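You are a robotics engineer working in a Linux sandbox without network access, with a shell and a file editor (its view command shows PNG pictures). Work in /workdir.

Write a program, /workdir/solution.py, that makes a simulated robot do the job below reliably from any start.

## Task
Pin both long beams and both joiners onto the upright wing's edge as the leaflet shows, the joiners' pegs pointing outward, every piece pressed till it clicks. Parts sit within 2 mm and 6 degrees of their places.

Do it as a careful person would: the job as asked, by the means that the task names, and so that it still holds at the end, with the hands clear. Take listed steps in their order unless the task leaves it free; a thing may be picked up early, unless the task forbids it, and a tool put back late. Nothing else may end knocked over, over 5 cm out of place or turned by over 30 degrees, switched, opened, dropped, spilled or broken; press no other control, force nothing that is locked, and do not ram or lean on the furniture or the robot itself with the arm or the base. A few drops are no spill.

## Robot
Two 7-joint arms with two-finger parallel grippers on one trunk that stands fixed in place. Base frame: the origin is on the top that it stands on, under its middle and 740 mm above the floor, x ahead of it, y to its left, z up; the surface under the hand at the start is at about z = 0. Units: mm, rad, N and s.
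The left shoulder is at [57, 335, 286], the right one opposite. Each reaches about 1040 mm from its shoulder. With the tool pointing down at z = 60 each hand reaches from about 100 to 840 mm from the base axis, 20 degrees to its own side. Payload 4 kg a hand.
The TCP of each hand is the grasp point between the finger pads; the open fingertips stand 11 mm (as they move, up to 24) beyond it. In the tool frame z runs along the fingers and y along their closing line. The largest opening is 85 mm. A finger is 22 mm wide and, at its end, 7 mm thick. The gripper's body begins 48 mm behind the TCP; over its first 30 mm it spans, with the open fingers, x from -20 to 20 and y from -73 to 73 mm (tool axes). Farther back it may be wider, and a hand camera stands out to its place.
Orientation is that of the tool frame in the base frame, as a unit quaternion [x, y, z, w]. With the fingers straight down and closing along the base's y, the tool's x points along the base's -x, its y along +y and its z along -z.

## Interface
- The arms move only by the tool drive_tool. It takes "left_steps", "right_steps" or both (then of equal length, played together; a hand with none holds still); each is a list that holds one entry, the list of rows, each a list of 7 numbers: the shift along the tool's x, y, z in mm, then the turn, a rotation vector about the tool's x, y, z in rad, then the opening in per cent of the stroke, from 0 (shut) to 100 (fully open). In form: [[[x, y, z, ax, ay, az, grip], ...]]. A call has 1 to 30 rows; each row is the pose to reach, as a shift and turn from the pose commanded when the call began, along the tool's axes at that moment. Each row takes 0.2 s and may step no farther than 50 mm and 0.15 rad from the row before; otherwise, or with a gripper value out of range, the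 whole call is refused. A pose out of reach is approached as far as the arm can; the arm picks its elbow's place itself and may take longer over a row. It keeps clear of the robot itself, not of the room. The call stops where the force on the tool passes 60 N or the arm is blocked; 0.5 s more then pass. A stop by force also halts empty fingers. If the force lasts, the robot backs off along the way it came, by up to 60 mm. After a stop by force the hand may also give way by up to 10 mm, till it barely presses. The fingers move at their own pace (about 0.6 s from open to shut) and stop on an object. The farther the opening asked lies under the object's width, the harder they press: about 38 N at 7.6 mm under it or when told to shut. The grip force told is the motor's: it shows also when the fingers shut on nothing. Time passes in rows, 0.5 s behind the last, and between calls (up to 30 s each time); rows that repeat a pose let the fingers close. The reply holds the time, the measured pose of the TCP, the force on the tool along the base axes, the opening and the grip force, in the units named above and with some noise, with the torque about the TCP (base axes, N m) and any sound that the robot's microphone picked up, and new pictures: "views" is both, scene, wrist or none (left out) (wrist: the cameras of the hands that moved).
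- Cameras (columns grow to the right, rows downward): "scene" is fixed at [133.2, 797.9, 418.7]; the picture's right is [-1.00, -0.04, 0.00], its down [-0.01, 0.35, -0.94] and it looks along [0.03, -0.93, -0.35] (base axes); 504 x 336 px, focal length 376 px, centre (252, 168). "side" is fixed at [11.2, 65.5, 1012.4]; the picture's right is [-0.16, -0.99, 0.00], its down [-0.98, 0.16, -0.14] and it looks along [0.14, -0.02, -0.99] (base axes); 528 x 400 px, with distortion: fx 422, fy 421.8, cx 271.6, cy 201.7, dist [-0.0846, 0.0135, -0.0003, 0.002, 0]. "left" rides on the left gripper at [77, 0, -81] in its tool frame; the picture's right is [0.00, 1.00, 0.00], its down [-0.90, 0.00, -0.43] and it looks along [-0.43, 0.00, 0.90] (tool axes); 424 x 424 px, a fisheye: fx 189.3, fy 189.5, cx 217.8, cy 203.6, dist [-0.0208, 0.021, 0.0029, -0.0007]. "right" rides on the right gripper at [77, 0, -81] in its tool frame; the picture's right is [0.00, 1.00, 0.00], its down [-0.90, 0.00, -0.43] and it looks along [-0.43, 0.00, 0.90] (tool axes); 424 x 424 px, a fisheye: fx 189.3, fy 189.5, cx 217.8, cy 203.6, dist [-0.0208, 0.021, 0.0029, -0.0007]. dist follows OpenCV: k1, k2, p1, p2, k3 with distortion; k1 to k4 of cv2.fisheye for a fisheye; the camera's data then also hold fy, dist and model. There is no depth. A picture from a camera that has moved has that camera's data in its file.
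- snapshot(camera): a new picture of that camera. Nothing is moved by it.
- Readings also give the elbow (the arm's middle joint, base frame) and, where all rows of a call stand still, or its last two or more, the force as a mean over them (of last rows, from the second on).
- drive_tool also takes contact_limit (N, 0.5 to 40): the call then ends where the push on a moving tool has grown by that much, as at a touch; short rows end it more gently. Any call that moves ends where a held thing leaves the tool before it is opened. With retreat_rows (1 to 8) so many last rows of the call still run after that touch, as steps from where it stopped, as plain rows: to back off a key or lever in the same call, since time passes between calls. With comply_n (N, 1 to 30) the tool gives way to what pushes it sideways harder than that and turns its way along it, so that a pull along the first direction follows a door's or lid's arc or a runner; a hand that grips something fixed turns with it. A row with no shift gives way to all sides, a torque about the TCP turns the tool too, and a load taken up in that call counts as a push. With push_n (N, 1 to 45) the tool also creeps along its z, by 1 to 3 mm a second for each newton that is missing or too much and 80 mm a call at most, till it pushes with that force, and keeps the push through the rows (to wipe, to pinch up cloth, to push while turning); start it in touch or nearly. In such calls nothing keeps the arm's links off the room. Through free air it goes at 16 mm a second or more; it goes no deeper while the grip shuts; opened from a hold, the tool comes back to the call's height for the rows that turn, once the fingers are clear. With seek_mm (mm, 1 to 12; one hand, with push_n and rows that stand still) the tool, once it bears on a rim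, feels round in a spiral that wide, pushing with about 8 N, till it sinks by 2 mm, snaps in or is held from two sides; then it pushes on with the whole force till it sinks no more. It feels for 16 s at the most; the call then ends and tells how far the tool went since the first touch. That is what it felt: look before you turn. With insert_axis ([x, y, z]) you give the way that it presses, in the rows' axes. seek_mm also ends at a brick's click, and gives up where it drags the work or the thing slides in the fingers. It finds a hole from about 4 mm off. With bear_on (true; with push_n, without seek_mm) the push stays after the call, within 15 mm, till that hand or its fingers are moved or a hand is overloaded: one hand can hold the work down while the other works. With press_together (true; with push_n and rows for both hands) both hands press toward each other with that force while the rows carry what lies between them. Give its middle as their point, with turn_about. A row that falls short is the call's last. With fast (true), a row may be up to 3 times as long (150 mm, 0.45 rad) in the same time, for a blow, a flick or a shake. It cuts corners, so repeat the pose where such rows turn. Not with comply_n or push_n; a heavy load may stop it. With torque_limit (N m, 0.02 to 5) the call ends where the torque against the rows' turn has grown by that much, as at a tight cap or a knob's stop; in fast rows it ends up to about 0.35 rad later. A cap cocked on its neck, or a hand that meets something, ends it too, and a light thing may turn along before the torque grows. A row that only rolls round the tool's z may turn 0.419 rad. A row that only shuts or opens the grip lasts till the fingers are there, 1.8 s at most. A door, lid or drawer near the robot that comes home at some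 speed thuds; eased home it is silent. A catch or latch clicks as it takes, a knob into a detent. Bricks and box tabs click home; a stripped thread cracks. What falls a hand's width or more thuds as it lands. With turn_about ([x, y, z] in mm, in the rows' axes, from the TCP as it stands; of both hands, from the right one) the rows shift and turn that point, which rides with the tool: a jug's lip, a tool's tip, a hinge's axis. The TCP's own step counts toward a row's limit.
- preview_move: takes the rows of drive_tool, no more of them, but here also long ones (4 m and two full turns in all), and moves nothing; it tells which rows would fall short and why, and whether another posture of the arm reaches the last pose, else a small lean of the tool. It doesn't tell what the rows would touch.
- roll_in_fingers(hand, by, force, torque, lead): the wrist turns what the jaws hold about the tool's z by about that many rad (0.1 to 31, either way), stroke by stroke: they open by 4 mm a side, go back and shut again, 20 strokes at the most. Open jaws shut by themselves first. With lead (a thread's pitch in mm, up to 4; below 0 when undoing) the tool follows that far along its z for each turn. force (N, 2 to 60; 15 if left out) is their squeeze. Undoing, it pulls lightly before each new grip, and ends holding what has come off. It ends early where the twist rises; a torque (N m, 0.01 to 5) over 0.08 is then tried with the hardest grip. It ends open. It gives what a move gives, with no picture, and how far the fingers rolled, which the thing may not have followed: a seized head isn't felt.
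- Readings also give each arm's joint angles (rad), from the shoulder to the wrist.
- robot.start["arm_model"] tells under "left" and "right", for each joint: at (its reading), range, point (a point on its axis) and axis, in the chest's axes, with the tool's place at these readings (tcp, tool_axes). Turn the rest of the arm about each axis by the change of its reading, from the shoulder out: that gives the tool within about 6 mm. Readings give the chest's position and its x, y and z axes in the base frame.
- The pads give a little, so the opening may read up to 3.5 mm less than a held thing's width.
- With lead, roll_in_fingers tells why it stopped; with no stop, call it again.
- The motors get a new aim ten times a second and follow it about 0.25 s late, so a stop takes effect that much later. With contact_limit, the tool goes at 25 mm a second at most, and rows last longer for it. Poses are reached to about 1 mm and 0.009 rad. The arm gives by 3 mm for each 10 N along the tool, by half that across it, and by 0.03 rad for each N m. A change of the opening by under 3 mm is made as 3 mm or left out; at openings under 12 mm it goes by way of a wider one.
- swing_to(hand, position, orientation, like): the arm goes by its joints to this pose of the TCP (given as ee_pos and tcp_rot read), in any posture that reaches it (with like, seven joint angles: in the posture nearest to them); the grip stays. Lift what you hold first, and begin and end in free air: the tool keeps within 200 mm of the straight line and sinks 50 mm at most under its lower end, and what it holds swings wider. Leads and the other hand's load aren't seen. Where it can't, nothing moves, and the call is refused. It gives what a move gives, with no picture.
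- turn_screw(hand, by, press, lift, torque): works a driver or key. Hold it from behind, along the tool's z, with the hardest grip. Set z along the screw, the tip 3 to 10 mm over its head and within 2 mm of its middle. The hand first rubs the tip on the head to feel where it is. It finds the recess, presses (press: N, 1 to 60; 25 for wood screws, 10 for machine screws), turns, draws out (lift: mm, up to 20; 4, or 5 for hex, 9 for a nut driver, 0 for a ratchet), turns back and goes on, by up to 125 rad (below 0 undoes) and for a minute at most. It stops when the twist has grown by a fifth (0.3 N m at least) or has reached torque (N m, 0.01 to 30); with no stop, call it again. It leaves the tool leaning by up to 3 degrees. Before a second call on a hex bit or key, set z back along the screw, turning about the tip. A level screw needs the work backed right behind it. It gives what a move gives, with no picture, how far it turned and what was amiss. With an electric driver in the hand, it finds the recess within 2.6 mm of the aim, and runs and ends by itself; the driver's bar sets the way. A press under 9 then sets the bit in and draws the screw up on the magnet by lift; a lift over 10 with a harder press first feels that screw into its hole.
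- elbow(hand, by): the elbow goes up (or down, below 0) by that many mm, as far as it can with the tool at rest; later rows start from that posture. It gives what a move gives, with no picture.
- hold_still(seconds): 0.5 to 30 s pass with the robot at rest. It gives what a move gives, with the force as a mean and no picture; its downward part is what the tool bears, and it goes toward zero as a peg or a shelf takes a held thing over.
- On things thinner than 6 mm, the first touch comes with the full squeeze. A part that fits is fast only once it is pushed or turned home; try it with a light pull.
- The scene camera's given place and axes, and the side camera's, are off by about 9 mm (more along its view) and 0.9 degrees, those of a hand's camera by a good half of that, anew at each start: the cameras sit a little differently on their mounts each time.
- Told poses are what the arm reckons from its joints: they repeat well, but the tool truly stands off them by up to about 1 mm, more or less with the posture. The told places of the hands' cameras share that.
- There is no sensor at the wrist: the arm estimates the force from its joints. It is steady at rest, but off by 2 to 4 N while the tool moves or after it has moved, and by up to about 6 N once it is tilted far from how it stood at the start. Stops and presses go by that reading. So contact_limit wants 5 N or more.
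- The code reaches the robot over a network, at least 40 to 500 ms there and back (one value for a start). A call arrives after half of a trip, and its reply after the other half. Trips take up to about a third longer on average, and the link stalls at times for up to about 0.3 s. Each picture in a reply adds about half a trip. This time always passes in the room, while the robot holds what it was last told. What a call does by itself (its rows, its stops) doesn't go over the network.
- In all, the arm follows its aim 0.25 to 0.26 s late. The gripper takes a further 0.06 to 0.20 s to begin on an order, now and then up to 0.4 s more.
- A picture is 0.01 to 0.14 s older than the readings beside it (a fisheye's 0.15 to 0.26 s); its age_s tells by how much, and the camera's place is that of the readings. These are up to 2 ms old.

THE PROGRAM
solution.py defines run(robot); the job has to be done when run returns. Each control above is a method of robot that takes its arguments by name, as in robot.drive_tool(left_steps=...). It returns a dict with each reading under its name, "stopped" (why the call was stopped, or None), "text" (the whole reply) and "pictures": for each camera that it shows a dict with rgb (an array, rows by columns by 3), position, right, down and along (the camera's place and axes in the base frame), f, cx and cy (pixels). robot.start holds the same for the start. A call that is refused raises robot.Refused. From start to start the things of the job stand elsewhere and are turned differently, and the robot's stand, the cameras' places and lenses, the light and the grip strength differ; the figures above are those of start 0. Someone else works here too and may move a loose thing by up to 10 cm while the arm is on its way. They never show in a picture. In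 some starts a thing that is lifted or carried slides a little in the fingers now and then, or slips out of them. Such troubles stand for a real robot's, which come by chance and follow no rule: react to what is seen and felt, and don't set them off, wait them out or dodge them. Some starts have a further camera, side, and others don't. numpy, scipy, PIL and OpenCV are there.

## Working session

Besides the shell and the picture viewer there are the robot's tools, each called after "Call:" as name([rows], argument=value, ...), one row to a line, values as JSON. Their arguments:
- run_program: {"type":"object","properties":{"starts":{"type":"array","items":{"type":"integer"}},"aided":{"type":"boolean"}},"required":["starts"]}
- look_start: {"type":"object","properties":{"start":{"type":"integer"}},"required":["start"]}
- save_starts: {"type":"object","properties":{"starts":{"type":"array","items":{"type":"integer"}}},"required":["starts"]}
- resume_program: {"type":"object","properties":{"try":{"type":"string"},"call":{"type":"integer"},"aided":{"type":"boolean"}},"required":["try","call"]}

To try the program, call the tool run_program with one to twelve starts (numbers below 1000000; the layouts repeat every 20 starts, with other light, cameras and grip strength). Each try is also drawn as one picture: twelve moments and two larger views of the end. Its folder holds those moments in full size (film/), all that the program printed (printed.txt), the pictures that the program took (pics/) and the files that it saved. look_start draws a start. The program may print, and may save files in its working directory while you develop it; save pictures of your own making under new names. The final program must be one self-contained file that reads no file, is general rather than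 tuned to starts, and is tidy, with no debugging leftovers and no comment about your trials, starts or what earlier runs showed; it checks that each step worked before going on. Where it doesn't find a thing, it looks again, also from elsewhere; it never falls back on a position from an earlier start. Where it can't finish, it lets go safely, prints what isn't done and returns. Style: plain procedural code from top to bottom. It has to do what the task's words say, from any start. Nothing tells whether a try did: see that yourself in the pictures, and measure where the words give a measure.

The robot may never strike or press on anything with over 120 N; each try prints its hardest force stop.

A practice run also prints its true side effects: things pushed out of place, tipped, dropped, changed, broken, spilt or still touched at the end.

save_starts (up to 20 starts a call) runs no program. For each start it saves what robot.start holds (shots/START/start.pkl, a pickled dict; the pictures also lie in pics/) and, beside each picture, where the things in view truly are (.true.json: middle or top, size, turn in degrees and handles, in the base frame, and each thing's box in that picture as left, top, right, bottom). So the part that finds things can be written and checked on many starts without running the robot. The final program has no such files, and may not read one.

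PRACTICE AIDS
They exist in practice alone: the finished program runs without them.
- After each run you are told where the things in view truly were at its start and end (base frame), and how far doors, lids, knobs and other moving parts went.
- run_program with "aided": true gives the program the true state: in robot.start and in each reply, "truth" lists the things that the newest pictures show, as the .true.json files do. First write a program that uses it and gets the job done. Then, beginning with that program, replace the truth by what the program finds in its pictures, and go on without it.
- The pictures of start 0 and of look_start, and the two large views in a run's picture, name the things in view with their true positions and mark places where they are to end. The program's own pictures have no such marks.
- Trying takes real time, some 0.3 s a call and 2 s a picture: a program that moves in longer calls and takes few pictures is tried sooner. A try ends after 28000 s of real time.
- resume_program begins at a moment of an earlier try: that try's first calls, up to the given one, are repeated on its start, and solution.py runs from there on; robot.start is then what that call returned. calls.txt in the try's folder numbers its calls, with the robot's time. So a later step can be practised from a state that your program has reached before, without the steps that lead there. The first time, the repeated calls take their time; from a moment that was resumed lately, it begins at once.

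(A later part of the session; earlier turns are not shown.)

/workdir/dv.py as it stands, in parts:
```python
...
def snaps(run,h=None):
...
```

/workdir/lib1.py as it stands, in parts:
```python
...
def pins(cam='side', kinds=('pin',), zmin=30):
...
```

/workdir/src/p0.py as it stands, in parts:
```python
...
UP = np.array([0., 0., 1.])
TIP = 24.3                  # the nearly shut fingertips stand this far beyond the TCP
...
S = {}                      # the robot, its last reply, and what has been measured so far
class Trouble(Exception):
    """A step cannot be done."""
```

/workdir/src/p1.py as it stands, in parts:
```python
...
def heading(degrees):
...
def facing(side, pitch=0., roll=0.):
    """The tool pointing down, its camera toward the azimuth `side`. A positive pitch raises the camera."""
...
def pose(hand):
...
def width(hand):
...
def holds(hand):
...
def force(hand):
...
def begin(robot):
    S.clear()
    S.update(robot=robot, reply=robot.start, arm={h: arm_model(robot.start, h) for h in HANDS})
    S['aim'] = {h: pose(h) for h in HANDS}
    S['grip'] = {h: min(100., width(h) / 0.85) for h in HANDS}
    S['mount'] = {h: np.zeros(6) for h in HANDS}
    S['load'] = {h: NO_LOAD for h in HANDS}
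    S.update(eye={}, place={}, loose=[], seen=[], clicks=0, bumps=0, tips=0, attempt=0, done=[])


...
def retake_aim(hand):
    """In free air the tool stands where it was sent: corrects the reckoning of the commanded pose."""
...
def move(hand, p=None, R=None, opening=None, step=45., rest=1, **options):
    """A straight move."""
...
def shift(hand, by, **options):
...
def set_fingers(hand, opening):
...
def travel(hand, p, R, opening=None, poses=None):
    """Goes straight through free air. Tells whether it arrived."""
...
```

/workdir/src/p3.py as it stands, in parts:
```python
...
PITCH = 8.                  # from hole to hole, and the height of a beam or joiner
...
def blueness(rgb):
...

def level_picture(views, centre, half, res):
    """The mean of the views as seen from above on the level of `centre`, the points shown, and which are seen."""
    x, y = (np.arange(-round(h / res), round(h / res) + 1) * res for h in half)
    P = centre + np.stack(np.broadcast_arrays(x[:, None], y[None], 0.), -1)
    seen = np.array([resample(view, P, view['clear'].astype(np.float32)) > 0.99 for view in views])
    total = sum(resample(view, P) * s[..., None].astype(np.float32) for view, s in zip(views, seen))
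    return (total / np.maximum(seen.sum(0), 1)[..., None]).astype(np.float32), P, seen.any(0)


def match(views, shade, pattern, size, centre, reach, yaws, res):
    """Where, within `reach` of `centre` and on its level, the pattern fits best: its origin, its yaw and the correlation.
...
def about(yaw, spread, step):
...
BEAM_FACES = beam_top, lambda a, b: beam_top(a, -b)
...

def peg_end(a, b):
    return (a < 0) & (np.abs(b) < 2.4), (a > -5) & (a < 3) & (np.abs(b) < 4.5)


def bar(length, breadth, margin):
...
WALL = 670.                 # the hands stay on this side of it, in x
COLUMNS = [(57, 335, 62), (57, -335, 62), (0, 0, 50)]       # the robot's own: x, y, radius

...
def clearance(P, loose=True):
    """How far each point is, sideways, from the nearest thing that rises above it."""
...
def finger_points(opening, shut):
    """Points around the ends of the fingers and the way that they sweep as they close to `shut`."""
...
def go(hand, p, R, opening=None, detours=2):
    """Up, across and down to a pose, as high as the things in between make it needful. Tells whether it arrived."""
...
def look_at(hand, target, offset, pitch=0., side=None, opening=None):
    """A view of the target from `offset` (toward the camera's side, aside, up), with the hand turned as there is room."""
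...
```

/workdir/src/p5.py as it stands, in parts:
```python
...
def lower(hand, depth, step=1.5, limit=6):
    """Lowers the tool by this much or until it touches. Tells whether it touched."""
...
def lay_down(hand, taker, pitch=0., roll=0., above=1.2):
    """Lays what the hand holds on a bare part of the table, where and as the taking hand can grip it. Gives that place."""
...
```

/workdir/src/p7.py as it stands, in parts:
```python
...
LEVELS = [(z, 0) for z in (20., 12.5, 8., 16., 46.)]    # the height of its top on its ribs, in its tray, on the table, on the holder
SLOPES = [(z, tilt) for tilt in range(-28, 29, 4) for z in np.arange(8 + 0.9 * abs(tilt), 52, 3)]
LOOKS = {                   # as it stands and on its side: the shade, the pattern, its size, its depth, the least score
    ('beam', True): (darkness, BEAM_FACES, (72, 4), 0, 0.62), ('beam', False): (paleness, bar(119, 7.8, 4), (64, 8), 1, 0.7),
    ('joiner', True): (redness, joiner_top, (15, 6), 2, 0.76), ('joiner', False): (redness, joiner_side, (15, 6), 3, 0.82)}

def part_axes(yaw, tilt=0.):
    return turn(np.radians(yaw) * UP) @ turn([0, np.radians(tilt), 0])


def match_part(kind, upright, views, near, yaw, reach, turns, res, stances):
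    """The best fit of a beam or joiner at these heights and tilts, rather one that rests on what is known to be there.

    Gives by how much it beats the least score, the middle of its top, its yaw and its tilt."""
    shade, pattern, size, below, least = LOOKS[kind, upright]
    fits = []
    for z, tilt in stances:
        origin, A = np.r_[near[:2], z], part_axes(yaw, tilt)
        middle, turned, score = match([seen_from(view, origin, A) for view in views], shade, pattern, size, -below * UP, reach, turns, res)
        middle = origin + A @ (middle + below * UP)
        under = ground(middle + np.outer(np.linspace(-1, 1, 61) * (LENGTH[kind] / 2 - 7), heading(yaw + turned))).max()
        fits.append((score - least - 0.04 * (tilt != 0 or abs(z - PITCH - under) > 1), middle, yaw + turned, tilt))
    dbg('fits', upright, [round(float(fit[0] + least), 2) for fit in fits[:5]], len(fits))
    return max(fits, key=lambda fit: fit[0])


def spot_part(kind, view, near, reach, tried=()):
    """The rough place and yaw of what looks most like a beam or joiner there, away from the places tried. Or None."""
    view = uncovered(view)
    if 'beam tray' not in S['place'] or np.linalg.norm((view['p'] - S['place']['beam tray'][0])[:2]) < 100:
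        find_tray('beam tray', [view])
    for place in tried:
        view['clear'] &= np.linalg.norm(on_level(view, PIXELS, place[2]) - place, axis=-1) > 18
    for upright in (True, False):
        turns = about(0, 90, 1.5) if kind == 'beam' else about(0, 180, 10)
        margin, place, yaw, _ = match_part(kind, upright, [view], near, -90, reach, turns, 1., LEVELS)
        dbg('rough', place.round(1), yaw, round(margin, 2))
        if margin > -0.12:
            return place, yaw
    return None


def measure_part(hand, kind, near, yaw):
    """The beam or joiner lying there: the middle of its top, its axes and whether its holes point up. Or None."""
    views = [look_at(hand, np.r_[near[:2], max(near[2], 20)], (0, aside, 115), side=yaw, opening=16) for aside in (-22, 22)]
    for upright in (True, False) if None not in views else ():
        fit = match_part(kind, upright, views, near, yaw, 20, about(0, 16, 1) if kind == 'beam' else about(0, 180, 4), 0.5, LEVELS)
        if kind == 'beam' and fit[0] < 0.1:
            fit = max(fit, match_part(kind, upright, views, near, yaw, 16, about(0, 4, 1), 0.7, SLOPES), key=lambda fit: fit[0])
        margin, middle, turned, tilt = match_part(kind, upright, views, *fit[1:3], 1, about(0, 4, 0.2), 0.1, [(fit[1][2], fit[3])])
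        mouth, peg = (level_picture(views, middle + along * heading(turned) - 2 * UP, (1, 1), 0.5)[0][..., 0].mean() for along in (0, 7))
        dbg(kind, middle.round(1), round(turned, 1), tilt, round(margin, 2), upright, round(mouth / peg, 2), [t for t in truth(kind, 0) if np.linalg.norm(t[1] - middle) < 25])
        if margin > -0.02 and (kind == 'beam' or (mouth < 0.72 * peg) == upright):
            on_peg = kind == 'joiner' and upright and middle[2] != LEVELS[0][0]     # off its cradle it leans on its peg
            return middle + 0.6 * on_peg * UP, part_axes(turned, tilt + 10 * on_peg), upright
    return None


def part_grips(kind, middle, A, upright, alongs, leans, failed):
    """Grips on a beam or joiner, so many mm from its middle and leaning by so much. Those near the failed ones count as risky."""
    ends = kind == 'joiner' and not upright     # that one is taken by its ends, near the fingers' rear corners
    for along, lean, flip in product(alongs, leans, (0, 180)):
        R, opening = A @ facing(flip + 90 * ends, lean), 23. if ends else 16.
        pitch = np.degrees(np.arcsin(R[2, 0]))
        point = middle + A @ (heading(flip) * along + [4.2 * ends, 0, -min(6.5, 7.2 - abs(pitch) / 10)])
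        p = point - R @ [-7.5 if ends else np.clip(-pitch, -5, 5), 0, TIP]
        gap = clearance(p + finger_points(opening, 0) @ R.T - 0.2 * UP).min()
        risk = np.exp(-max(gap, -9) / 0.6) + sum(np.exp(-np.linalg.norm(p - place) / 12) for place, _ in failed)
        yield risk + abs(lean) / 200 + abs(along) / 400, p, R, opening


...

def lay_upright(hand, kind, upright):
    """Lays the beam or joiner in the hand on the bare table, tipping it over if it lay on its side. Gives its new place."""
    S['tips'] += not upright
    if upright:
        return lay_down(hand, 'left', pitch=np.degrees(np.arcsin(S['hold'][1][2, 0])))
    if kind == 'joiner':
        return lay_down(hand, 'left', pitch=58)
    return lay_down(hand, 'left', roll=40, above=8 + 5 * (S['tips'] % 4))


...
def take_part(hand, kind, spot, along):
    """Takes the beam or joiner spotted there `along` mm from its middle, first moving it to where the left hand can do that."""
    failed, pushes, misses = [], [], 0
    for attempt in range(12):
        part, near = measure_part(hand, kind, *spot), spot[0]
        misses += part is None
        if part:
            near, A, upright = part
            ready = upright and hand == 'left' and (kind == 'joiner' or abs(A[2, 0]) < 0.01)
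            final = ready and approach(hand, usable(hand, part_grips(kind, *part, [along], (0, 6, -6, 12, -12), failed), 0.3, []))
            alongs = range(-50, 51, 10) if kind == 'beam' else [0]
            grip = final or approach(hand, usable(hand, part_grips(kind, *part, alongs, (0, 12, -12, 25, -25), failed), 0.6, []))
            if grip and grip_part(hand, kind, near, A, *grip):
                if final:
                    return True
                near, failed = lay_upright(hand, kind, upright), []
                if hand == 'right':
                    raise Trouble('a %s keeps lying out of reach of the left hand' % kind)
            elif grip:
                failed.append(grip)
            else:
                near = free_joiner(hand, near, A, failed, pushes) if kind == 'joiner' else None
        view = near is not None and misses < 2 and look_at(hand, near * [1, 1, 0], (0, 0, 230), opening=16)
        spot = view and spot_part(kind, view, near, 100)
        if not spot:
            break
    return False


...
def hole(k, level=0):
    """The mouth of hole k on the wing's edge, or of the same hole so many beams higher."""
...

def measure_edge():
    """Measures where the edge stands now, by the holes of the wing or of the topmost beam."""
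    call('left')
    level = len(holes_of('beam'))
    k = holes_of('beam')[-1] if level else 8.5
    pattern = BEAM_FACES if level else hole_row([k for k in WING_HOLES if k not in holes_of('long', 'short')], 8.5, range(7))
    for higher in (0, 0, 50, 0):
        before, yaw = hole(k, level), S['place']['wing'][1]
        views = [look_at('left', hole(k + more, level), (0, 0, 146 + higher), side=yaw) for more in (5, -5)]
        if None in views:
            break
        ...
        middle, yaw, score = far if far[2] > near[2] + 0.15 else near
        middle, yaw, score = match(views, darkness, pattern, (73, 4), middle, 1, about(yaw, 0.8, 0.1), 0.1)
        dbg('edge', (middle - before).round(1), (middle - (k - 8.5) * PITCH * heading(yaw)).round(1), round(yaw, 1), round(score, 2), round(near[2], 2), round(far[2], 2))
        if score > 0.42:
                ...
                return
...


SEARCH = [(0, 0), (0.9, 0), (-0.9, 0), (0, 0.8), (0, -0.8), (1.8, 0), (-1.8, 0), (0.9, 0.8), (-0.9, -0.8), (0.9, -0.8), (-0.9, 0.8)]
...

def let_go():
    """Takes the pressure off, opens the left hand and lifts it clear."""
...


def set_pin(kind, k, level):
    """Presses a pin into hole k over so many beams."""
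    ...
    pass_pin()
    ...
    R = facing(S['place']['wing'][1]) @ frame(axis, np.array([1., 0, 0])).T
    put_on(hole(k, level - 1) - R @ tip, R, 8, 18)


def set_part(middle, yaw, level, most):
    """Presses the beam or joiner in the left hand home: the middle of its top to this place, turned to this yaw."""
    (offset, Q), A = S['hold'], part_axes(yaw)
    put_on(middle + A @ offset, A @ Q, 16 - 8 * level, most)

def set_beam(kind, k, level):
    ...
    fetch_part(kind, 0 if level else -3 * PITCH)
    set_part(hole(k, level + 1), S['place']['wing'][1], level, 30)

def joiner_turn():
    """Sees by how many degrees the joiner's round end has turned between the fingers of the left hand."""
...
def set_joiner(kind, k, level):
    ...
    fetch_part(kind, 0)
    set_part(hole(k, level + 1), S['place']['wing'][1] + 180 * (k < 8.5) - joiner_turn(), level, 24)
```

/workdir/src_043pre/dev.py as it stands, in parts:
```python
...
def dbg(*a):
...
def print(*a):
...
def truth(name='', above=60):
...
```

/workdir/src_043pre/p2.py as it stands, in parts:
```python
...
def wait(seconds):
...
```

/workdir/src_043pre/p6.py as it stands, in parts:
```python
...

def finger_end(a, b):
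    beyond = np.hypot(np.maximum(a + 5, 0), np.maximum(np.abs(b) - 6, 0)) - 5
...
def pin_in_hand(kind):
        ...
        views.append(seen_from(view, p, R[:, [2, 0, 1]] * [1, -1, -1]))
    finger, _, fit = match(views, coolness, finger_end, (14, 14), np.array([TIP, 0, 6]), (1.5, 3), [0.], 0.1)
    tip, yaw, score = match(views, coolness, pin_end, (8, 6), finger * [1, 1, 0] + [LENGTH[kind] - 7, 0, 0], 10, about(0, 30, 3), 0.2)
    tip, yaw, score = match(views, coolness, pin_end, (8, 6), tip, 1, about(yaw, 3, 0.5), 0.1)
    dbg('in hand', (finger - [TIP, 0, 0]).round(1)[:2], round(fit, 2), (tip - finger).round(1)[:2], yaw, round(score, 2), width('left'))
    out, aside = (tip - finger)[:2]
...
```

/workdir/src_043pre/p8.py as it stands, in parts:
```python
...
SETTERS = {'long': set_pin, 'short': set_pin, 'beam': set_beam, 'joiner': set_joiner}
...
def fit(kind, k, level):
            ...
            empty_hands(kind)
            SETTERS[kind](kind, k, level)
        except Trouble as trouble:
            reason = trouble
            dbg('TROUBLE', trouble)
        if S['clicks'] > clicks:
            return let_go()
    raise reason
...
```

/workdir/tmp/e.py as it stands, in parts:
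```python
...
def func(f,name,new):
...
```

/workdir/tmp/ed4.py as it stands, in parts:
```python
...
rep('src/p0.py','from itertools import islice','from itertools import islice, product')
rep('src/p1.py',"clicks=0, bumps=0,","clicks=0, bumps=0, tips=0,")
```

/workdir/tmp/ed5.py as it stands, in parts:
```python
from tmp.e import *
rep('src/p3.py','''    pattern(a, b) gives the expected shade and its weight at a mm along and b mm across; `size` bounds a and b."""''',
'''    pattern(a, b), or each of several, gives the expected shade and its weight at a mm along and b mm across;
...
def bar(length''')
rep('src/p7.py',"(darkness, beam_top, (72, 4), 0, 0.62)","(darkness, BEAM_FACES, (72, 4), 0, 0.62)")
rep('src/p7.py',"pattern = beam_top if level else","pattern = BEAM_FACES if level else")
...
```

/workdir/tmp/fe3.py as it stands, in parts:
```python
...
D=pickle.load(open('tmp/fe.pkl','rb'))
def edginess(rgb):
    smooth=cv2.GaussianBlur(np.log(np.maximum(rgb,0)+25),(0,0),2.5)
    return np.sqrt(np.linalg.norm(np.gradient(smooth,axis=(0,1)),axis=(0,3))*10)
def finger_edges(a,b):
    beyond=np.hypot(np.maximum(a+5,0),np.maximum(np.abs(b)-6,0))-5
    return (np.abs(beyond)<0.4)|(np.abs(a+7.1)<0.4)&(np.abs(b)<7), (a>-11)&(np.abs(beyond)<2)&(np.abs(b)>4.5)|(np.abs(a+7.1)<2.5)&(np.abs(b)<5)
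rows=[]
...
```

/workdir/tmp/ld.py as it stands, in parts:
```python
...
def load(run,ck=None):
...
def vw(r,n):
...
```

View /workdir/tmp/b.png

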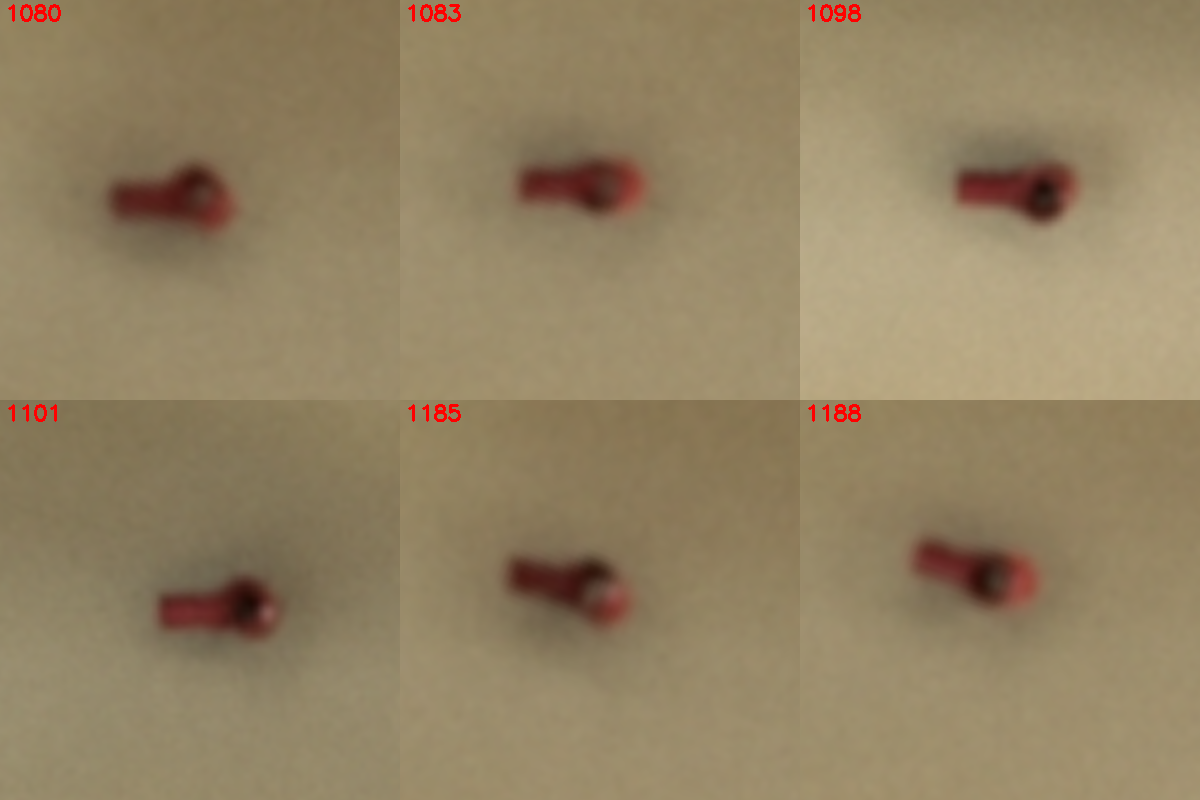

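```bash
cd /workdir; cp -r src src_044; cat > tmp/ed6.py <<'E'
from tmp.e import *
# fingertip by its edges
rep('src/p3.py','''def level_picture(''','''def edginess(rgb):
    smooth = cv2.GaussianBlur(np.log(np.maximum(rgb, 0) + 25), (0, 0), 2.5)
    return np.sqrt(10 * np.linalg.norm(np.gradient(smooth, axis=(0, 1)), axis=(0, 3)))


def level_picture(''')
func('src/p6.py','finger_end','''def finger_edges(a, b):
    beyond, step = np.abs(np.hypot(np.maximum(a + 4.8, 0), np.maximum(np.abs(b) - 6, 0)) - 5), np.abs(a + 6.9)
    return (beyond < 0.4) | (step < 0.4) & (np.abs(b) < 7), (a > -11) & (beyond < 2) & (np.abs(b) > 4.5) | (step < 2.5) & (np.abs(b) < 5)''')
rep('src/p6.py',"finger, _, fit = match(views, coolness, finger_end, (14, 14), np.array([TIP, 0, 6]), (1.5, 3), [0.], 0.1)","finger = match(views, edginess, finger_edges, (14, 14), np.array([TIP + 0.5, 0, 6]), (2.5, 3.5), [0.], 0.1)[0]")
rep('src/p6.py',"round(fit, 2), (tip","0, (tip")
rep('src/p3.py',"(57, 335, 62), (57, -335, 62)","(57, 335, 55), (57, -335, 55)")
rep('src/p3.py','''def peg_end(''','''def joiner_end(a, b):
    size = np.maximum(np.abs(a), np.abs(b))
    return size < 3.9, size < 8


def peg_end(''')
rep('src/p1.py',"tips=0, attempt=0,","tips=0, upturned=False, attempt=0,")
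f='src/p7.py'
s=open(f).read(); i=s.index('LOOKS = {'); j=s.index('\n\n\ndef part_axes')
open(f,'w').write(s[:i]+'''LOOKS = {                   # holes up, on its side, peg up: the shade, the pattern, its size, its depth, the least score
    'beam': {'up': (darkness, BEAM_FACES, (72, 4), 0, 0.62), 'side': (paleness, bar(119, 7.8, 4), (64, 8), 1, 0.7)},
    'joiner': {'up': (redness, joiner_top, (15, 6), 2, 0.76), 'side': (redness, joiner_side, (15, 6), 3, 0.82),
               'end': (redness, joiner_end, (8, 8), 3, 0.84)}}'''+s[j:])
rep(f,"def match_part(kind, upright, views, near, yaw, reach, turns, res, stances):","def match_part(kind, stance, views, near, yaw, reach, turns, res, levels):")
rep(f,"= LOOKS[kind, upright]","= LOOKS[kind][stance]")
rep(f,"for z, tilt in stances:","for z, tilt in levels:")
rep(f,"dbg('fits', upright,","dbg('fits', stance,")
rep(f,"""    for upright in (True, False):
        turns""","""    for stance in ('up', 'side'):
        turns""")
rep(f,"match_part(kind, upright, [view],","match_part(kind, stance, [view],")
func(f,'measure_part','''def fit_part(kind, stance, views, near, yaw):
    """The close fit of a beam or joiner in this stance, as match_part gives it."""
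    reach, turns = ((36, 20), about(0, 16, 1)) if kind == 'beam' else (20, about(0, 180, 4))
    fit = match_part(kind, stance, views, near, yaw, reach, turns, 0.5, LEVELS)
    if kind == 'beam' and fit[0] < 0.1:
        fit = max(fit, match_part(kind, stance, views, near, yaw, 16, about(0, 4, 1), 0.7, SLOPES), key=lambda fit: fit[0])
    margin, middle, turned, tilt = match_part(kind, stance, views, *fit[1:3], 1, about(0, 4, 0.2), 0.1, [(fit[1][2], fit[3])])
    mouth, peg = (level_picture(views, middle + along * heading(turned) - 2 * UP, (1, 1), 0.5)[0][..., 0].mean() for along in (0, 7))
    dbg(kind, middle.round(1), round(turned, 1), tilt, round(margin, 2), stance, round(mouth / peg, 2), [t for t in truth(kind, 0) if np.linalg.norm(t[1] - middle) < 25])
    if kind == 'joiner' and stance != 'end' and (mouth < 0.72 * peg) != (stance == 'up'):
        margin = min(margin, -0.03)
    return margin, middle, turned, tilt


def measure_part(hand, kind, near, yaw, again=True):
    """The beam or joiner lying there: the middle of its top, its axes and its stance. Or None."""
    views = [look_at(hand, np.r_[near[:2], max(near[2], 20)], (0, aside, 115), side=yaw, opening=16) for aside in (-22, 22)]
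    if None in views:
        return None
    fits = []
    for stance in LOOKS[kind]:
        fits.append(fit_part(kind, stance, views, near, yaw))
        if fits[-1][0] > -0.02:
            break
    margin, middle, turned, tilt = max(fits, key=lambda fit: fit[0])
    if again and margin > -0.2 and np.linalg.norm(middle - near) > 14:
        return measure_part(hand, kind, middle, turned, False)
    if margin <= -0.02:
        return None
    if kind == 'joiner' and stance == 'up' and middle[2] != LEVELS[0][0]:
        if S['upturned']:           # it clicks only one way up, so it is rolled on like one that lies on its side
            return middle, part_axes(turned), 'side'
        return middle + 0.6 * UP, part_axes(turned, 10), stance     # off its cradle it leans on its peg
    return middle, part_axes(turned, tilt), stance''')
func(f,'part_grips','''def part_grips(kind, middle, A, stance, alongs, leans, failed):
    """Grips on a beam or joiner, so many mm from its middle and leaning by so much. Those near the failed ones count as risky."""
    rolled = kind == 'joiner' and stance != 'up'    # that one is held near the fingers' rear corners,
    ends = rolled and stance == 'side'              # and this one by its ends, if possible always the same way round
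    for along, lean, flip in product(alongs, leans, (0, 180)):
        R, opening = A @ facing(flip + 90 * ends, lean), 23. if ends else 16.
        pitch = np.degrees(np.arcsin(R[2, 0]))
        point = middle + A @ (heading(flip) * along + [4.2 * ends, 0, -min(6.5, 7.2 - abs(pitch) / 10)])
        p = point - R @ [-7.5 if rolled else np.clip(-pitch, -5, 5), 0, TIP]
        gap = clearance(p + finger_points(opening, 0) @ R.T - 0.2 * UP).min()
        risk = np.exp(-max(gap, -9) / 0.6) + sum(np.exp(-np.linalg.norm(p - place) / 12) for place, _ in failed)
        yield risk + abs(lean) / 200 + abs(along) / 400 + ends * flip / 900, p, R, opening''')
func(f,'lay_upright','''def lay_upright(hand, kind, stance):
    """Lays the beam or joiner in the hand on the bare table, tipping it over unless its holes point up. Gives its new place."""
    if stance == 'up':
        return lay_down(hand, 'left', pitch=np.degrees(np.arcsin(S['hold'][1][2, 0])))
    if kind == 'joiner':
        S['upturned'] = False
        return lay_down(hand, 'left', pitch=58)
    S['tips'] += 1
    return lay_down(hand, 'left', roll=40, above=8 + 5 * (S['tips'] % 4))''')
rep(f,"""            near, A, upright = part
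            ready = upright and hand""","""            near, A, stance = part
            ready = stance == 'up' and hand""")
rep(f,"lay_upright(hand, kind, upright), []","lay_upright(hand, kind, stance), []")
rep(f,'''def measure_edge():''','''def by_long_pin(views, pin, yaw):
    """A row of holes looks alike when it is shifted: the shift that brings this place onto the blue pin."""
    shifts = np.outer(range(-4, 5), PITCH * heading(yaw))
    blue = [blueness(level_picture(views, pin + by, (2, 2), 0.5)[0]).mean() for by in shifts]
    dbg('blue', np.round(blue, 2))
    return shifts[np.argmax(blue)] * (max(blue) > blue[4] + 0.2)


def measure_edge():''')
rep(f,'''        middle, yaw, score = match(views, darkness, pattern, (73, 4), middle, 1,''','''        if S['done']:
            middle = middle + by_long_pin(views, middle - k * PITCH * heading(yaw) + (1.7 - level) * PITCH * UP, yaw)
        middle, yaw, score = match(views, darkness, pattern, (73, 4), middle, 1,''')
func(f,'put_on','''def press(p, clicks):
    """Presses toward the pose p in small steps until there is a new click: gently while the part has not begun to sink."""
    first = pose('left')[0][2]
    for _ in range(30):
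        stuck = pose('left')[0][2] > max(p[2] + 3, first - 0.5)
        if S['clicks'] > clicks or force('left')[2] > (11.5 if stuck else 30) or not holds('left'):
            break
        shift('left', -0.8 * UP)
    dbg('pushed', (S['aim']['left'][0] - p).round(1)[2], (pose('left')[0] - p).round(1), force('left'), width('left'))


def ease_off(by):
    """Takes the pressure off, opens the left hand a little and lifts it by so much."""
    here = np.r_[S['aim']['left'][0][:2], pose('left')[0][2]]
    move('left', here - 0.5 * UP)
    set_fingers('left', width('left') + 8)
    move('left', here + by * UP, step=8)
    retake_aim('left')


def put_on(p, R, free, pin=False):
    """Brings what the left hand holds home to the pose p, the last `free` mm in its hole or on its pins.

    Tells whether it clicked there."""
    clicks, inside = S['clicks'], p[2] + (7.3 if pin else 6.4)      # a first touch lower than this is not on the rim
    for offset in SEARCH:
        above = p + R[:, :2] @ offset + (free + 4) * UP
        if not ((offset != (0, 0) or go('left', above + 12 * UP, R)) and travel('left', above, R) and holds('left')):
            break
        wait(1.)
        lower('left', free + 4)
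        height = pose('left')[0][2]
        dbg('down', offset, (pose('left')[0] - p).round(1), force('left'), width('left'))
        if height < inside:
            press(p, clicks)
        deep = pose('left')[0][2] < p[2] + 2
        if pin and deep and S['clicks'] == clicks and force('left')[2] > 20:
            ease_off(2.5)           # the pin has slid back between the fingers: takes it higher up
            set_fingers('left', 0)
            press(p, clicks)
        if S['clicks'] > clicks:
            return True
        inside = max(inside, min(height, p[2] + PITCH + 2) - 1.3)
        move('left', above, R, step=6)
        if deep:
            return False
    raise Trouble('a part does not go in')''')
s=open(f).read(); i=s.index('def let_go'); j=s.index('def set_pin'); open(f,'w').write(s[:i]+s[j:])
rep(f,"R @ tip, R, 8, 18)","R @ tip, R, 8, pin=True)")
rep(f,"def set_part(middle, yaw, level, most):","def set_part(middle, yaw, level):")
rep(f,"    put_on(middle + A @ offset, A @ Q, 16 - 8 * level, most)","    return put_on(middle + A @ offset, A @ Q, 16 - 8 * level)")
rep(f,"S['place']['wing'][1], level, 30)","S['place']['wing'][1], level)")
rep(f,"    set_part(hole(k, level + 1), S['place']['wing'][1] + 180 * (k < 8.5) - joiner_turn(), level, 24)","    if not set_part(hole(k, level + 1), S['place']['wing'][1] + 180 * (k < 8.5) - joiner_turn(), level):\n        S['upturned'] = True")
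f='src/p8.py'
rep(f,"""            SETTERS[kind](kind, k, level)
        except""","""            SETTERS[kind](kind, k, level)
            reason = Trouble('a part does not click')
        except""")
rep(f,"return let_go()","return ease_off(30)")
E
python -c "exec(open('tmp/ed6.py').read())"; grep -n "upright\|let_go" src/*.py ex21.py ex22.py; cat ex22.py; ./mk.sh
```

```text
src/p0.py:1:"""Pins two beams and two joiners onto the upright wing's edge.
src/p3.py:281:    """Takes the hand upright to where it is clear of everything on the table."""
src/p7.py:121:def lay_upright(hand, kind, stance):
src/p7.py:160:                near, failed = lay_upright(hand, kind, stance), []
ex21.py:8:    w = g('upright wing'); S['place']['wing'] = (np.array([*w['centre'][:2], 102.]) - 4.5 * heading(w['yaw']), w['yaw'])


_fetch_part = fetch_part
def fetch_part(kind, along):
    _fetch_part(kind, along)
    if S.setdefault('dropped', -1) < len(S['done']):
        S['dropped'] = len(S['done'])
        rng = np.random.default_rng(len(S['robot'].rec))
        tray, wing = S['place']['beam tray'][0], S['place']['wing']
        for _ in range(20):
            s = rng.uniform(-0.2, 0.6)
            at = (tray + s * (wing[0] - tray)) * [1, 1, 0] + [rng.uniform(-60, 60), 0, rng.uniform(70, 150)]
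            R = facing(wing[1] + rng.uniform(-25, 25))
            if is_free(hand_points('left', 20), at, R, 8) and posture('left', at, R) is not None and go('left', at, R):
                break
        dbg('drop at', at.round())
        drive('left', path(at, R, at + [0, 12, 12], R, 6), 16)
        wait(1.)
        raise Trouble('dropped on purpose')
```

```bash
cd /workdir; cat > tmp/t_edge.py <<'E'
exec(open('tmp/ld.py').read())
import re
num=lambda s:[float(x) for x in re.findall(r'-?\d+\.?\d*',s)]
out=[]
def dbg(*a):
    if a[0]=='blue': out.append(a[1])
for d in sorted(glob.glob('runs/04[024]*')):
    run=d[5:]; r=load(run); L=open(d+'/log.txt').read().split('\n'); snaps=[]; piece=-1; rows=[]
    for l in L:
        m=re.match(r'(\d+) snap',l)
        if m: snaps.append(int(m[1]))
        if l.startswith('CK'): piece+=1
        if l.startswith('edge') and piece>0:
            v=num(l); level=(piece>4)+(piece>8); V=[vw(r,n) for n in snaps[-2:]]
            if v[7]<0.42: continue
            wing=np.array([v[3],v[4],102.]); yaw=v[6]
            by=by_long_pin(V,wing-8.5*8*heading(yaw)+1.7*8*UP,yaw); b=out[-1]
            rows.append('%.1f/%.1f%s'%(b[4],np.delete(b,4).max(),'!%d'%(by@heading(yaw)/8) if by.any() else ''))
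    print(run,' '.join(rows[:14]))
E
python tmp/t_edge.py; cat > tmp/t_end.py <<'E'
exec(open('tmp/ld.py').read())
def dbg(*a): print(*a)
for run,ns,near in (('044_start28',(2604,2607),[388.9,47.3,8]),('044_start28',(2613,2616),[390.9,47.3,8]),('044_start31',(2401,2404),[206.6,-413.5,46]),('044_start31',(2413,2416),[198.6,-437.5,12.5]),('044_start21',(1080,1083),[314.6,-102.2,46]),('044_start21',(1656,1659),[312,-62,8]),('044_start21',(1098,1101),[329,-83,8]),('044_start28',(2625,2628),[233.9,-41.7,8])):
    r=load(run); V=[vw(r,n) for n in ns]; print(run,ns)
    for st in ('up','side','end'): fit_part('joiner',st,V,np.array(near),-110)
for run,ns,near,yaw in (('044_start28',(1033,1036),[217.4,-107,16],-93),('044_start28',(1094,1097),[152.7,-97.3,8],-130.5)):
    r=load(run,1000); V=[vw(r,n) for n in ns]; fit_part('beam','up',V,np.array(near),yaw)
E
python tmp/t_end.py | grep -v fits
```

```text
040_start101 1.0/0.1 1.1/0.1 1.0/0.1 1.1/0.1 0.8/0.1 0.6/0.0 0.9/0.1 1.0/0.1 0.9/0.0 1.0/0.0 0.9/0.1
040_start103 1.0/0.2 1.1/0.2 1.1/0.2 1.1/0.2 0.8/0.1 0.9/0.1 0.7/0.1 0.8/0.1 0.9/0.1
040_start107 1.0/0.2 1.0/0.1 1.1/0.2 0.9/0.1 0.9/0.1 0.9/0.1 0.9/0.1 0.9/0.1 0.6/0.1 1.0/0.1 1.0/0.0 1.0/0.0 0.9/0.0 1.0/0.0
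040_start114 1.0/0.0 0.9/0.0 0.9/0.0 1.0/0.0 0.8/-0.1 0.9/-0.1 0.8/-0.1 0.7/-0.1 0.9/-0.1
040_start115 1.0/0.2 1.0/0.2 1.1/0.2 1.2/0.2 0.8/0.2 0.8/0.2 0.8/0.2 0.8/0.2 1.0/0.2
040_start118 
040_start119 
040_start18 1.0/0.1 0.9/0.1 1.0/0.1 0.9/0.1 0.7/-0.0 0.8/0.1 0.7/0.0 0.7/0.0 0.7/-0.0 0.7/0.0
042_start107 1.0/0.2 0.9/0.2 0.9/0.2 1.1/0.2 1.0/0.1
042_start113 1.1/0.1 1.1/0.1 1.2/0.1 1.1/0.1 1.1/0.1 0.7/-0.0 0.8/-0.0 0.8/-0.0 1.1/-0.0 1.0/0.0
042_start118 1.2/0.4 1.1/0.3 1.1/0.3 1.1/0.3 1.1/0.2 1.1/0.2 1.1/0.2 1.1/0.1 1.0/0.1
042_start119 1.2/0.3 1.2/0.3 1.2/0.3 1.2/0.3 0.9/0.1 1.0/0.1 0.9/0.1 1.0/0.1 1.0/0.1 1.0/0.2 0.9/0.1 1.1/0.1 1.0/0.1 1.0/0.1
042_start207 1.0/0.2 1.1/0.2 1.1/0.2 1.1/0.2 0.8/0.1 0.9/0.1 0.9/0.2 0.9/0.1 1.0/0.1
042_start215 1.0/0.3 1.1/0.3 1.1/0.3 1.1/0.3 1.0/0.2 0.9/0.2 1.0/0.2 -0.2/0.9!2 0.1/0.9!2 0.0/0.9!2 0.1/1.0!2 0.1/0.9!2 0.1/1.0!2 0.0/1.0!2
042_start218 1.2/0.2 1.2/0.2 1.2/0.2 1.2/0.2 1.0/0.2 1.0/0.2 0.9/0.2 0.9/0.2 1.0/0.1 1.0/0.1
042_start219 1.2/0.2 1.2/0.2 1.2/0.2 1.1/0.1 1.1/0.1 0.9/0.1 1.1/0.1 0.9/0.1 0.9/0.1
044_start21 1.0/0.2 1.0/0.2 1.0/0.2 1.0/0.2 1.1/0.2 0.7/0.0 0.9/0.1 0.8/0.0 0.8/0.0 0.8/0.1 0.7/0.1 0.7/0.0 0.8/0.1 0.8/0.0
044_start24 1.2/0.1
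044_start25 1.0/0.0 1.1/0.1 1.0/0.1 1.1/0.0 1.0/0.1 0.9/-0.0 -0.2/0.9!-3 -0.1/0.8!-3 -0.1/0.9!-3 -0.1/0.9!-3 -0.1/1.0!-3 -0.1/1.0!-3 -0.1/0.9!-3 -0.1/1.0!-3
044_start26 1.1/0.1 1.1/0.2 1.0/0.1 1.0/0.1 1.1/0.1 0.8/0.0 0.9/0.0 0.8/0.0 0.8/0.0 0.7/0.0 0.8/0.0 0.9/0.0 0.9/0.0
044_start28 1.1/0.2 1.1/0.2 1.2/0.2 1.1/0.1 1.2/0.2 0.9/0.1 1.0/0.1 0.8/0.1 1.0/0.1 0.9/0.1 0.8/0.1 0.9/0.1 0.8/0.1 0.9/0.1
044_start31 1.2/0.2 1.2/0.2 1.1/0.2 1.0/0.2 1.2/0.2 0.9/0.1 0.8/0.2 0.8/0.2 0.9/0.2 0.9/0.1 0.9/0.1 1.0/0.1 1.0/0.1 0.9/0.1
044_start28 (2604, 2607)
joiner [382.9  35.6   8. ] 50.8 0 -0.15 up 1.57 []
joiner [387.6  41.7   8. ] -110.0 0 -0.13 side 0.62 []
joiner [387.3  40.9   8. ] -110.0 0 0.09 end 0.63 []
044_start28 (2613, 2616)
joiner [382.7  35.2   8. ] 50.8 0 -0.14 up 1.61 []
joiner [387.3  41.4   8. ] -114.0 0 -0.13 side 0.61 []
joiner [387.   40.5   8. ] -110.0 0 0.09 end 0.63 []
044_start31 (2401, 2404)
joiner [ 199.  -423.7   12.5] -95.4 0 -0.07 up 0.77 []
joiner [ 201.3 -422.1   46. ] -85.0 0 -0.08 side 0.97 []
joiner [ 198.5 -430.4   12.5] -264.2 0 0.09 end 1.3 []
044_start31 (2413, 2416)
joiner [ 200.4 -436.6   12.5] -249.6 0 -0.1 up 0.84 []
joiner [ 198.1 -429.1   12.5] -78.6 0 -0.09 side 1.13 []
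joiner [ 198.2 -430.2   12.5] -267.8 0 0.11 end 1.13 []
044_start21 (1080, 1083)
joiner [329.3 -85.2  16. ] -267.4 0 -0.07 up 0.93 []
joiner [329.  -85.2  16. ] -270.2 0 0.0 side 0.94 []
joiner [328.7 -85.1  20. ] -170.0 0 -0.21 end 0.64 []
044_start21 (1656, 1659)
joiner [308.9 -65.2   8. ] 22.4 0 -0.1 up 1.11 []
joiner [316.6 -62.8   8. ] -178.0 0 0.05 side 0.87 []
joiner [315.8 -62.7   8. ] -266.0 0 0.04 end 1.13 []
044_start21 (1098, 1101)
joiner [330.2 -83.9   8. ] -270.0 0 0.13 up 0.47 []
joiner [330.2 -84.    8. ] -270.2 0 0.02 side 0.48 []
joiner [330.1 -77.1  16. ] -274.0 0 -0.13 end 0.8 []
044_start28 (2625, 2628)
joiner [242.2 -25.5  46. ] -267.2 0 -0.12 up 1.03 []
joiner [242.3 -25.6  46. ] -265.8 0 -0.11 side 1.03 []
joiner [239.9 -23.5  20. ] -179.4 0 -0.24 end 1.02 []
beam [ 215.7 -115.7   16. ] -92.8 0 0.09 up 0.49 []
beam [ 130.6 -120.7    8. ] -129.9 0 0.11 up 0.44 []
```

Call:
run_program(starts=[24,25,107,119,215,118,307,311], aided=true)

```text
start 24: the program ran to its end; ended at 1931 s after 1012 calls; force stops 0; side effects: none; picture: runs/045_start24/film.png
truly, at the start (base frame, mm): long pin middle [310.0, 265.0, 8.0], turned 7.0 degrees; long pin middle [225.0, 359.0, 8.0], turned -50.0 degrees; short pin middle [240.0, 255.0, 8.0], turned 170.0 degrees; long beam middle [276.0, -160.0, 16.0], turned -90.0 degrees; long beam middle [316.0, -160.0, 16.0], turned -90.0 degrees; joiner middle [240.0, -126.0, 16.0], turned -90.0 degrees; wing leaflet middle [561.0, 43.0, 133.0], turned -79.0 degrees; upright wing middle [250.0, 90.0, 58.0], turned -90.0 degrees; slotted holder middle [250.0, 90.0, 19.0], turned -90.0 degrees; pin tray middle [262.0, 326.0, 10.0], turned -93.0 degrees; beam tray middle [280.0, -160.0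, 7.0], turned -90.0 degrees
truly, at the end (base frame, mm): long pin middle [250.0, 26.0, 105.0], turned 17.0 degrees; long pin middle [250.0, 162.0, 106.0], turned 103.0 degrees; long beam middle [250.0, 82.0, 114.0], turned -90.0 degrees; long beam middle [250.0, 106.0, 106.0], turned -90.0 degrees; joiner middle [250.0, 166.0, 114.0], turned 91.0 degrees; pin tray middle [266.0, 336.0, 10.0], turned -93.0 degrees
All ten pieces have clicked home.

start 25: the program ran to its end; ended at 1520 s after 835 calls; force stops 0; side effects: none; picture: runs/045_start25/film.png
truly, at the start (base frame, mm): long pin middle [149.0, 219.0, 3.0], turned 166.0 degrees; long pin middle [265.0, 202.0, 8.0], turned 3.0 degrees; short pin middle [298.0, 187.0, 3.0], turned -112.0 degrees; short pin middle [149.0, 141.0, 3.0], turned 180.0 degrees; long beam middle [224.0, -339.0, 16.0], turned -100.0 degrees; long beam middle [264.0, -346.0, 16.0], turned -100.0 degrees; joiner middle [194.0, -300.0, 16.0], turned -99.0 degrees; joiner middle [182.0, -369.0, 16.0], turned -99.0 degrees; wing leaflet middle [527.0, -59.0, 133.0], turned -88.0 degrees; upright wing middle [200.0, -60.0, 58.0], turned -90.0 degrees; pin tray middle [221.0, 193.0, 10.0], turned -91.0 degrees; beam tray middle [228.0, -340.0, 7.0], turned -99.0 degrees; slotted holder middle [200.0, -60.0, 19.0], turned -90.0 degrees
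truly, at the end (base frame, mm): long pin middle [200.0, -124.0, 106.0], turned 13.0 degrees; short pin middle [356.0, 71.0, 3.0], turned 27.0 degrees; long beam middle [202.0, -43.0, 114.0], turned -89.0 degrees; long beam middle [264.0, -346.0, 16.0], turned -100.0 degrees; beam tray middle [228.0, -340.0, 7.0], turned -99.0 degrees
Stopped, since the edge of the wing is not to be found. Not done: the lower beam, the right joiner, the left short pin in the lower beam, the right short pin in the lower beam, the upper beam, the left joiner.

start 107: the program ran to its end; ended at 1579 s after 898 calls; force stops 0; side effects: none; picture: runs/045_start107/film.png
truly, at the start (base frame, mm): long pin middle [265.0, 322.0, 8.0], turned -25.0 degrees; long pin middle [260.0, 276.0, 8.0], turned 108.0 degrees; short pin middle [152.0, 361.0, 3.0], turned -68.0 degrees; long beam middle [227.0, -210.0, 16.0], turned -90.0 degrees; long beam middle [267.0, -210.0, 16.0], turned -90.0 degrees; joiner middle [190.0, -176.0, 16.0], turned -90.0 degrees; joiner middle [190.0, -246.0, 16.0], turned -90.0 degrees; wing leaflet middle [516.0, 39.0, 133.0], turned -85.0 degrees; upright wing middle [200.0, 40.0, 58.0], turned -90.0 degrees; slotted holder middle [200.0, 40.0, 19.0], turned -90.0 degrees; beam tray middle [230.0, -210.0, 7.0], turned -90.0 degrees
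truly, at the end (base frame, mm): long pin middle [200.0, 112.0, 106.0], turned 12.0 degrees; long beam middle [200.0, 32.0, 114.0], turned -90.0 degrees; long beam middle [200.0, 56.0, 106.0], turned -90.0 degrees; joiner middle [200.0, 116.0, 114.0], turned 90.0 degrees; joiner middle [200.0, -29.0, 106.0], turned -90.0 degrees
All ten pieces have clicked home.

start 119: the program ran to its end; ended at 1749 s after 989 calls; force stops 0; side effects: none; picture: runs/045_start119/film.png
truly, at the start (base frame, mm): long pin middle [275.0, 122.0, 8.0], turned -66.0 degrees; long pin middle [344.0, 125.0, 3.0], turned 69.0 degrees; short pin middle [226.0, 123.0, 8.0], turned -79.0 degrees; short pin middle [204.0, 252.0, 3.0], turned 155.0 degrees; long beam middle [277.0, -310.0, 16.0], turned -90.0 degrees; long beam middle [317.0, -310.0, 16.0], turned -90.0 degrees; wing leaflet middle [542.0, -35.0, 133.0], turned -79.0 degrees; upright wing middle [250.0, -60.0, 58.0], turned -90.0 degrees; beam tray middle [280.0, -310.0, 7.0], turned -90.0 degrees; pin tray middle [270.0, 180.0, 10.0], turned -90.0 degrees; slotted holder middle [250.0, -60.0, 19.0], turned -90.0 degrees
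truly, at the end (base frame, mm): long beam middle [250.0, -68.0, 114.0], turned -90.0 degrees; long beam middle [250.0, -44.0, 106.0], turned -90.0 degrees; joiner middle [250.0, 16.0, 114.0], turned 90.0 degrees; beam tray middle [280.0, -310.0, 7.0], turned -90.0 degrees
All ten pieces have clicked home.

start 215: the program ran to its end; ended at 1580 s after 920 calls; force stops 0; side effects: none; picture: runs/045_start215/film.png
truly, at the start (base frame, mm): long pin middle [253.0, 227.0, 8.0], turned -3.0 degrees; long pin middle [221.0, 306.0, 8.0], turned 1.0 degrees; long beam middle [276.0, -210.0, 16.0], turned -90.0 degrees; long beam middle [316.0, -210.0, 16.0], turned -90.0 degrees; joiner middle [240.0, -176.0, 16.0], turned -90.0 degrees; joiner middle [240.0, -246.0, 16.0], turned -90.0 degrees; wing leaflet middle [538.0, -50.0, 133.0], turned -93.0 degrees; upright wing middle [250.0, 40.0, 58.0], turned -90.0 degrees; slotted holder middle [250.0, 40.0, 19.0], turned -90.0 degrees; beam tray middle [280.0, -210.0, 7.0], turned -90.0 degrees; pin tray middle [269.0, 277.0, 10.0], turned -95.0 degrees
truly, at the end (base frame, mm): long pin middle [250.0, -25.0, 106.0], turned -49.0 degrees; long pin middle [250.0, 111.0, 106.0], turned 74.0 degrees; long beam middle [250.0, 32.0, 114.0], turned -90.0 degrees; long beam middle [250.0, 56.0, 106.0], turned -90.0 degrees; joiner middle [250.0, 116.0, 114.0], turned 90.0 degrees
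All ten pieces have clicked home.

start 118: the program ran to its end; ended at 1553 s after 908 calls; force stops 0; side effects: none; picture: runs/045_start118/film.png
truly, at the start (base frame, mm): long pin middle [179.0, 97.0, 8.0], turned 48.0 degrees; long pin middle [190.0, 210.0, 8.0], turned -57.0 degrees; short pin middle [230.0, 93.0, 8.0], turned -90.0 degrees; short pin middle [185.0, 136.0, 8.0], turned -64.0 degrees; short pin middle [243.0, 59.0, 3.0], turned -91.0 degrees; long beam middle [226.0, -360.0, 16.0], turned -90.0 degrees; long beam middle [266.0, -360.0, 16.0], turned -90.0 degrees; joiner middle [190.0, -326.0, 16.0], turned -90.0 degrees; joiner middle [190.0, -396.0, 16.0], turned -90.0 degrees; wing leaflet middle [474.0, -177.0, 133.0], turned -77.0 degrees; beam tray middle [230.0, -360.0, 7.0], turned -90.0 degrees
truly, at the end (base frame, mm): long beam middle [200.0, -94.0, 106.0], turned -90.0 degrees; long beam middle [200.0, -118.0, 114.0], turned -90.0 degrees; joiner middle [200.0, -34.0, 114.0], turned 90.0 degrees; joiner middle [200.0, -179.0, 106.0], turned -92.0 degrees; beam tray middle [230.0, -360.0, 7.0], turned -90.0 degrees
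All ten pieces have clicked home.

start 307: the program ran to its end; ended at 3832 s after 2134 calls; force stops 0; side effects: none; picture: runs/045_start307/film.png
truly, at the start (base frame, mm): long pin middle [265.0, 322.0, 8.0], turned -25.0 degrees; long beam middle [226.0, -210.0, 16.0], turned -90.0 degrees; long beam middle [266.0, -210.0, 16.0], turned -90.0 degrees; joiner middle [190.0, -246.0, 16.0], turned -90.0 degrees; wing leaflet middle [516.0, 39.0, 133.0], turned -85.0 degrees; upright wing middle [200.0, 40.0, 58.0], turned -90.0 degrees; slotted holder middle [200.0, 40.0, 19.0], turned -90.0 degrees
truly, at the end (base frame, mm): long beam middle [226.0, -210.0, 16.0], turned -90.0 degrees; long beam middle [266.0, -210.0, 16.0], turned -90.0 degrees; joiner middle [190.0, -176.0, 16.0], turned -90.0 degrees; joiner middle [190.0, -246.0, 16.0], turned -90.0 degrees
Stopped, since no long pin is to be found. Not done: the right long pin, the short pin left of the notch, the short pin right of the notch, the lower beam, the right joiner, the left short pin in the lower beam, the right short pin in the lower beam, the upper beam, the left joiner.

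start 311: the program ran to its end; ended at 2223 s after 1167 calls; force stops 0; side effects: none; picture: runs/045_start311/film.png
truly, at the start (base frame, mm): long pin middle [134.0, 194.0, 3.0], turned 47.0 degrees; long pin middle [283.0, 199.0, 3.0], turned -168.0 degrees; short pin middle [245.0, 233.0, 3.0], turned 106.0 degrees; short pin middle [269.0, 196.0, 8.0], turned 7.0 degrees; short pin middle [167.0, 121.0, 12.0], turned 51.0 degrees; short pin middle [269.0, 138.0, 8.0], turned -79.0 degrees; long beam middle [227.0, -360.0, 16.0], turned -90.0 degrees; long beam middle [267.0, -360.0, 16.0], turned -90.0 degrees; joiner middle [190.0, -326.0, 16.0], turned -90.0 degrees; joiner middle [190.0, -396.0, 16.0], turned -90.0 degrees; wing leaflet middle [480.0, -106.0, 133.0], turned -105.0 degrees; beam tray middle [230.0, -360.0, 7.0], turned -90.0 degrees; pin tray middle [225.0, 132.0, 10.0], turned -84.0 degrees; upright wing middle [200.0, -110.0, 58.0], turned -90.0 degrees; slotted holder middle [200.0, -110.0, 19.0], turned -90.0 degrees
truly, at the end (base frame, mm): long pin middle [200.0, -38.0, 106.0], turned 105.0 degrees; long beam middle [200.0, -118.0, 114.0], turned -90.0 degrees; long beam middle [200.0, -94.0, 106.0], turned -90.0 degrees; joiner middle [200.0, -34.0, 114.0], turned 88.0 degrees; joiner middle [200.0, -178.0, 106.0], turned -90.0 degrees; beam tray middle [230.0, -360.0, 7.0], turned -90.0 degrees
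All ten pieces have clicked home.
```

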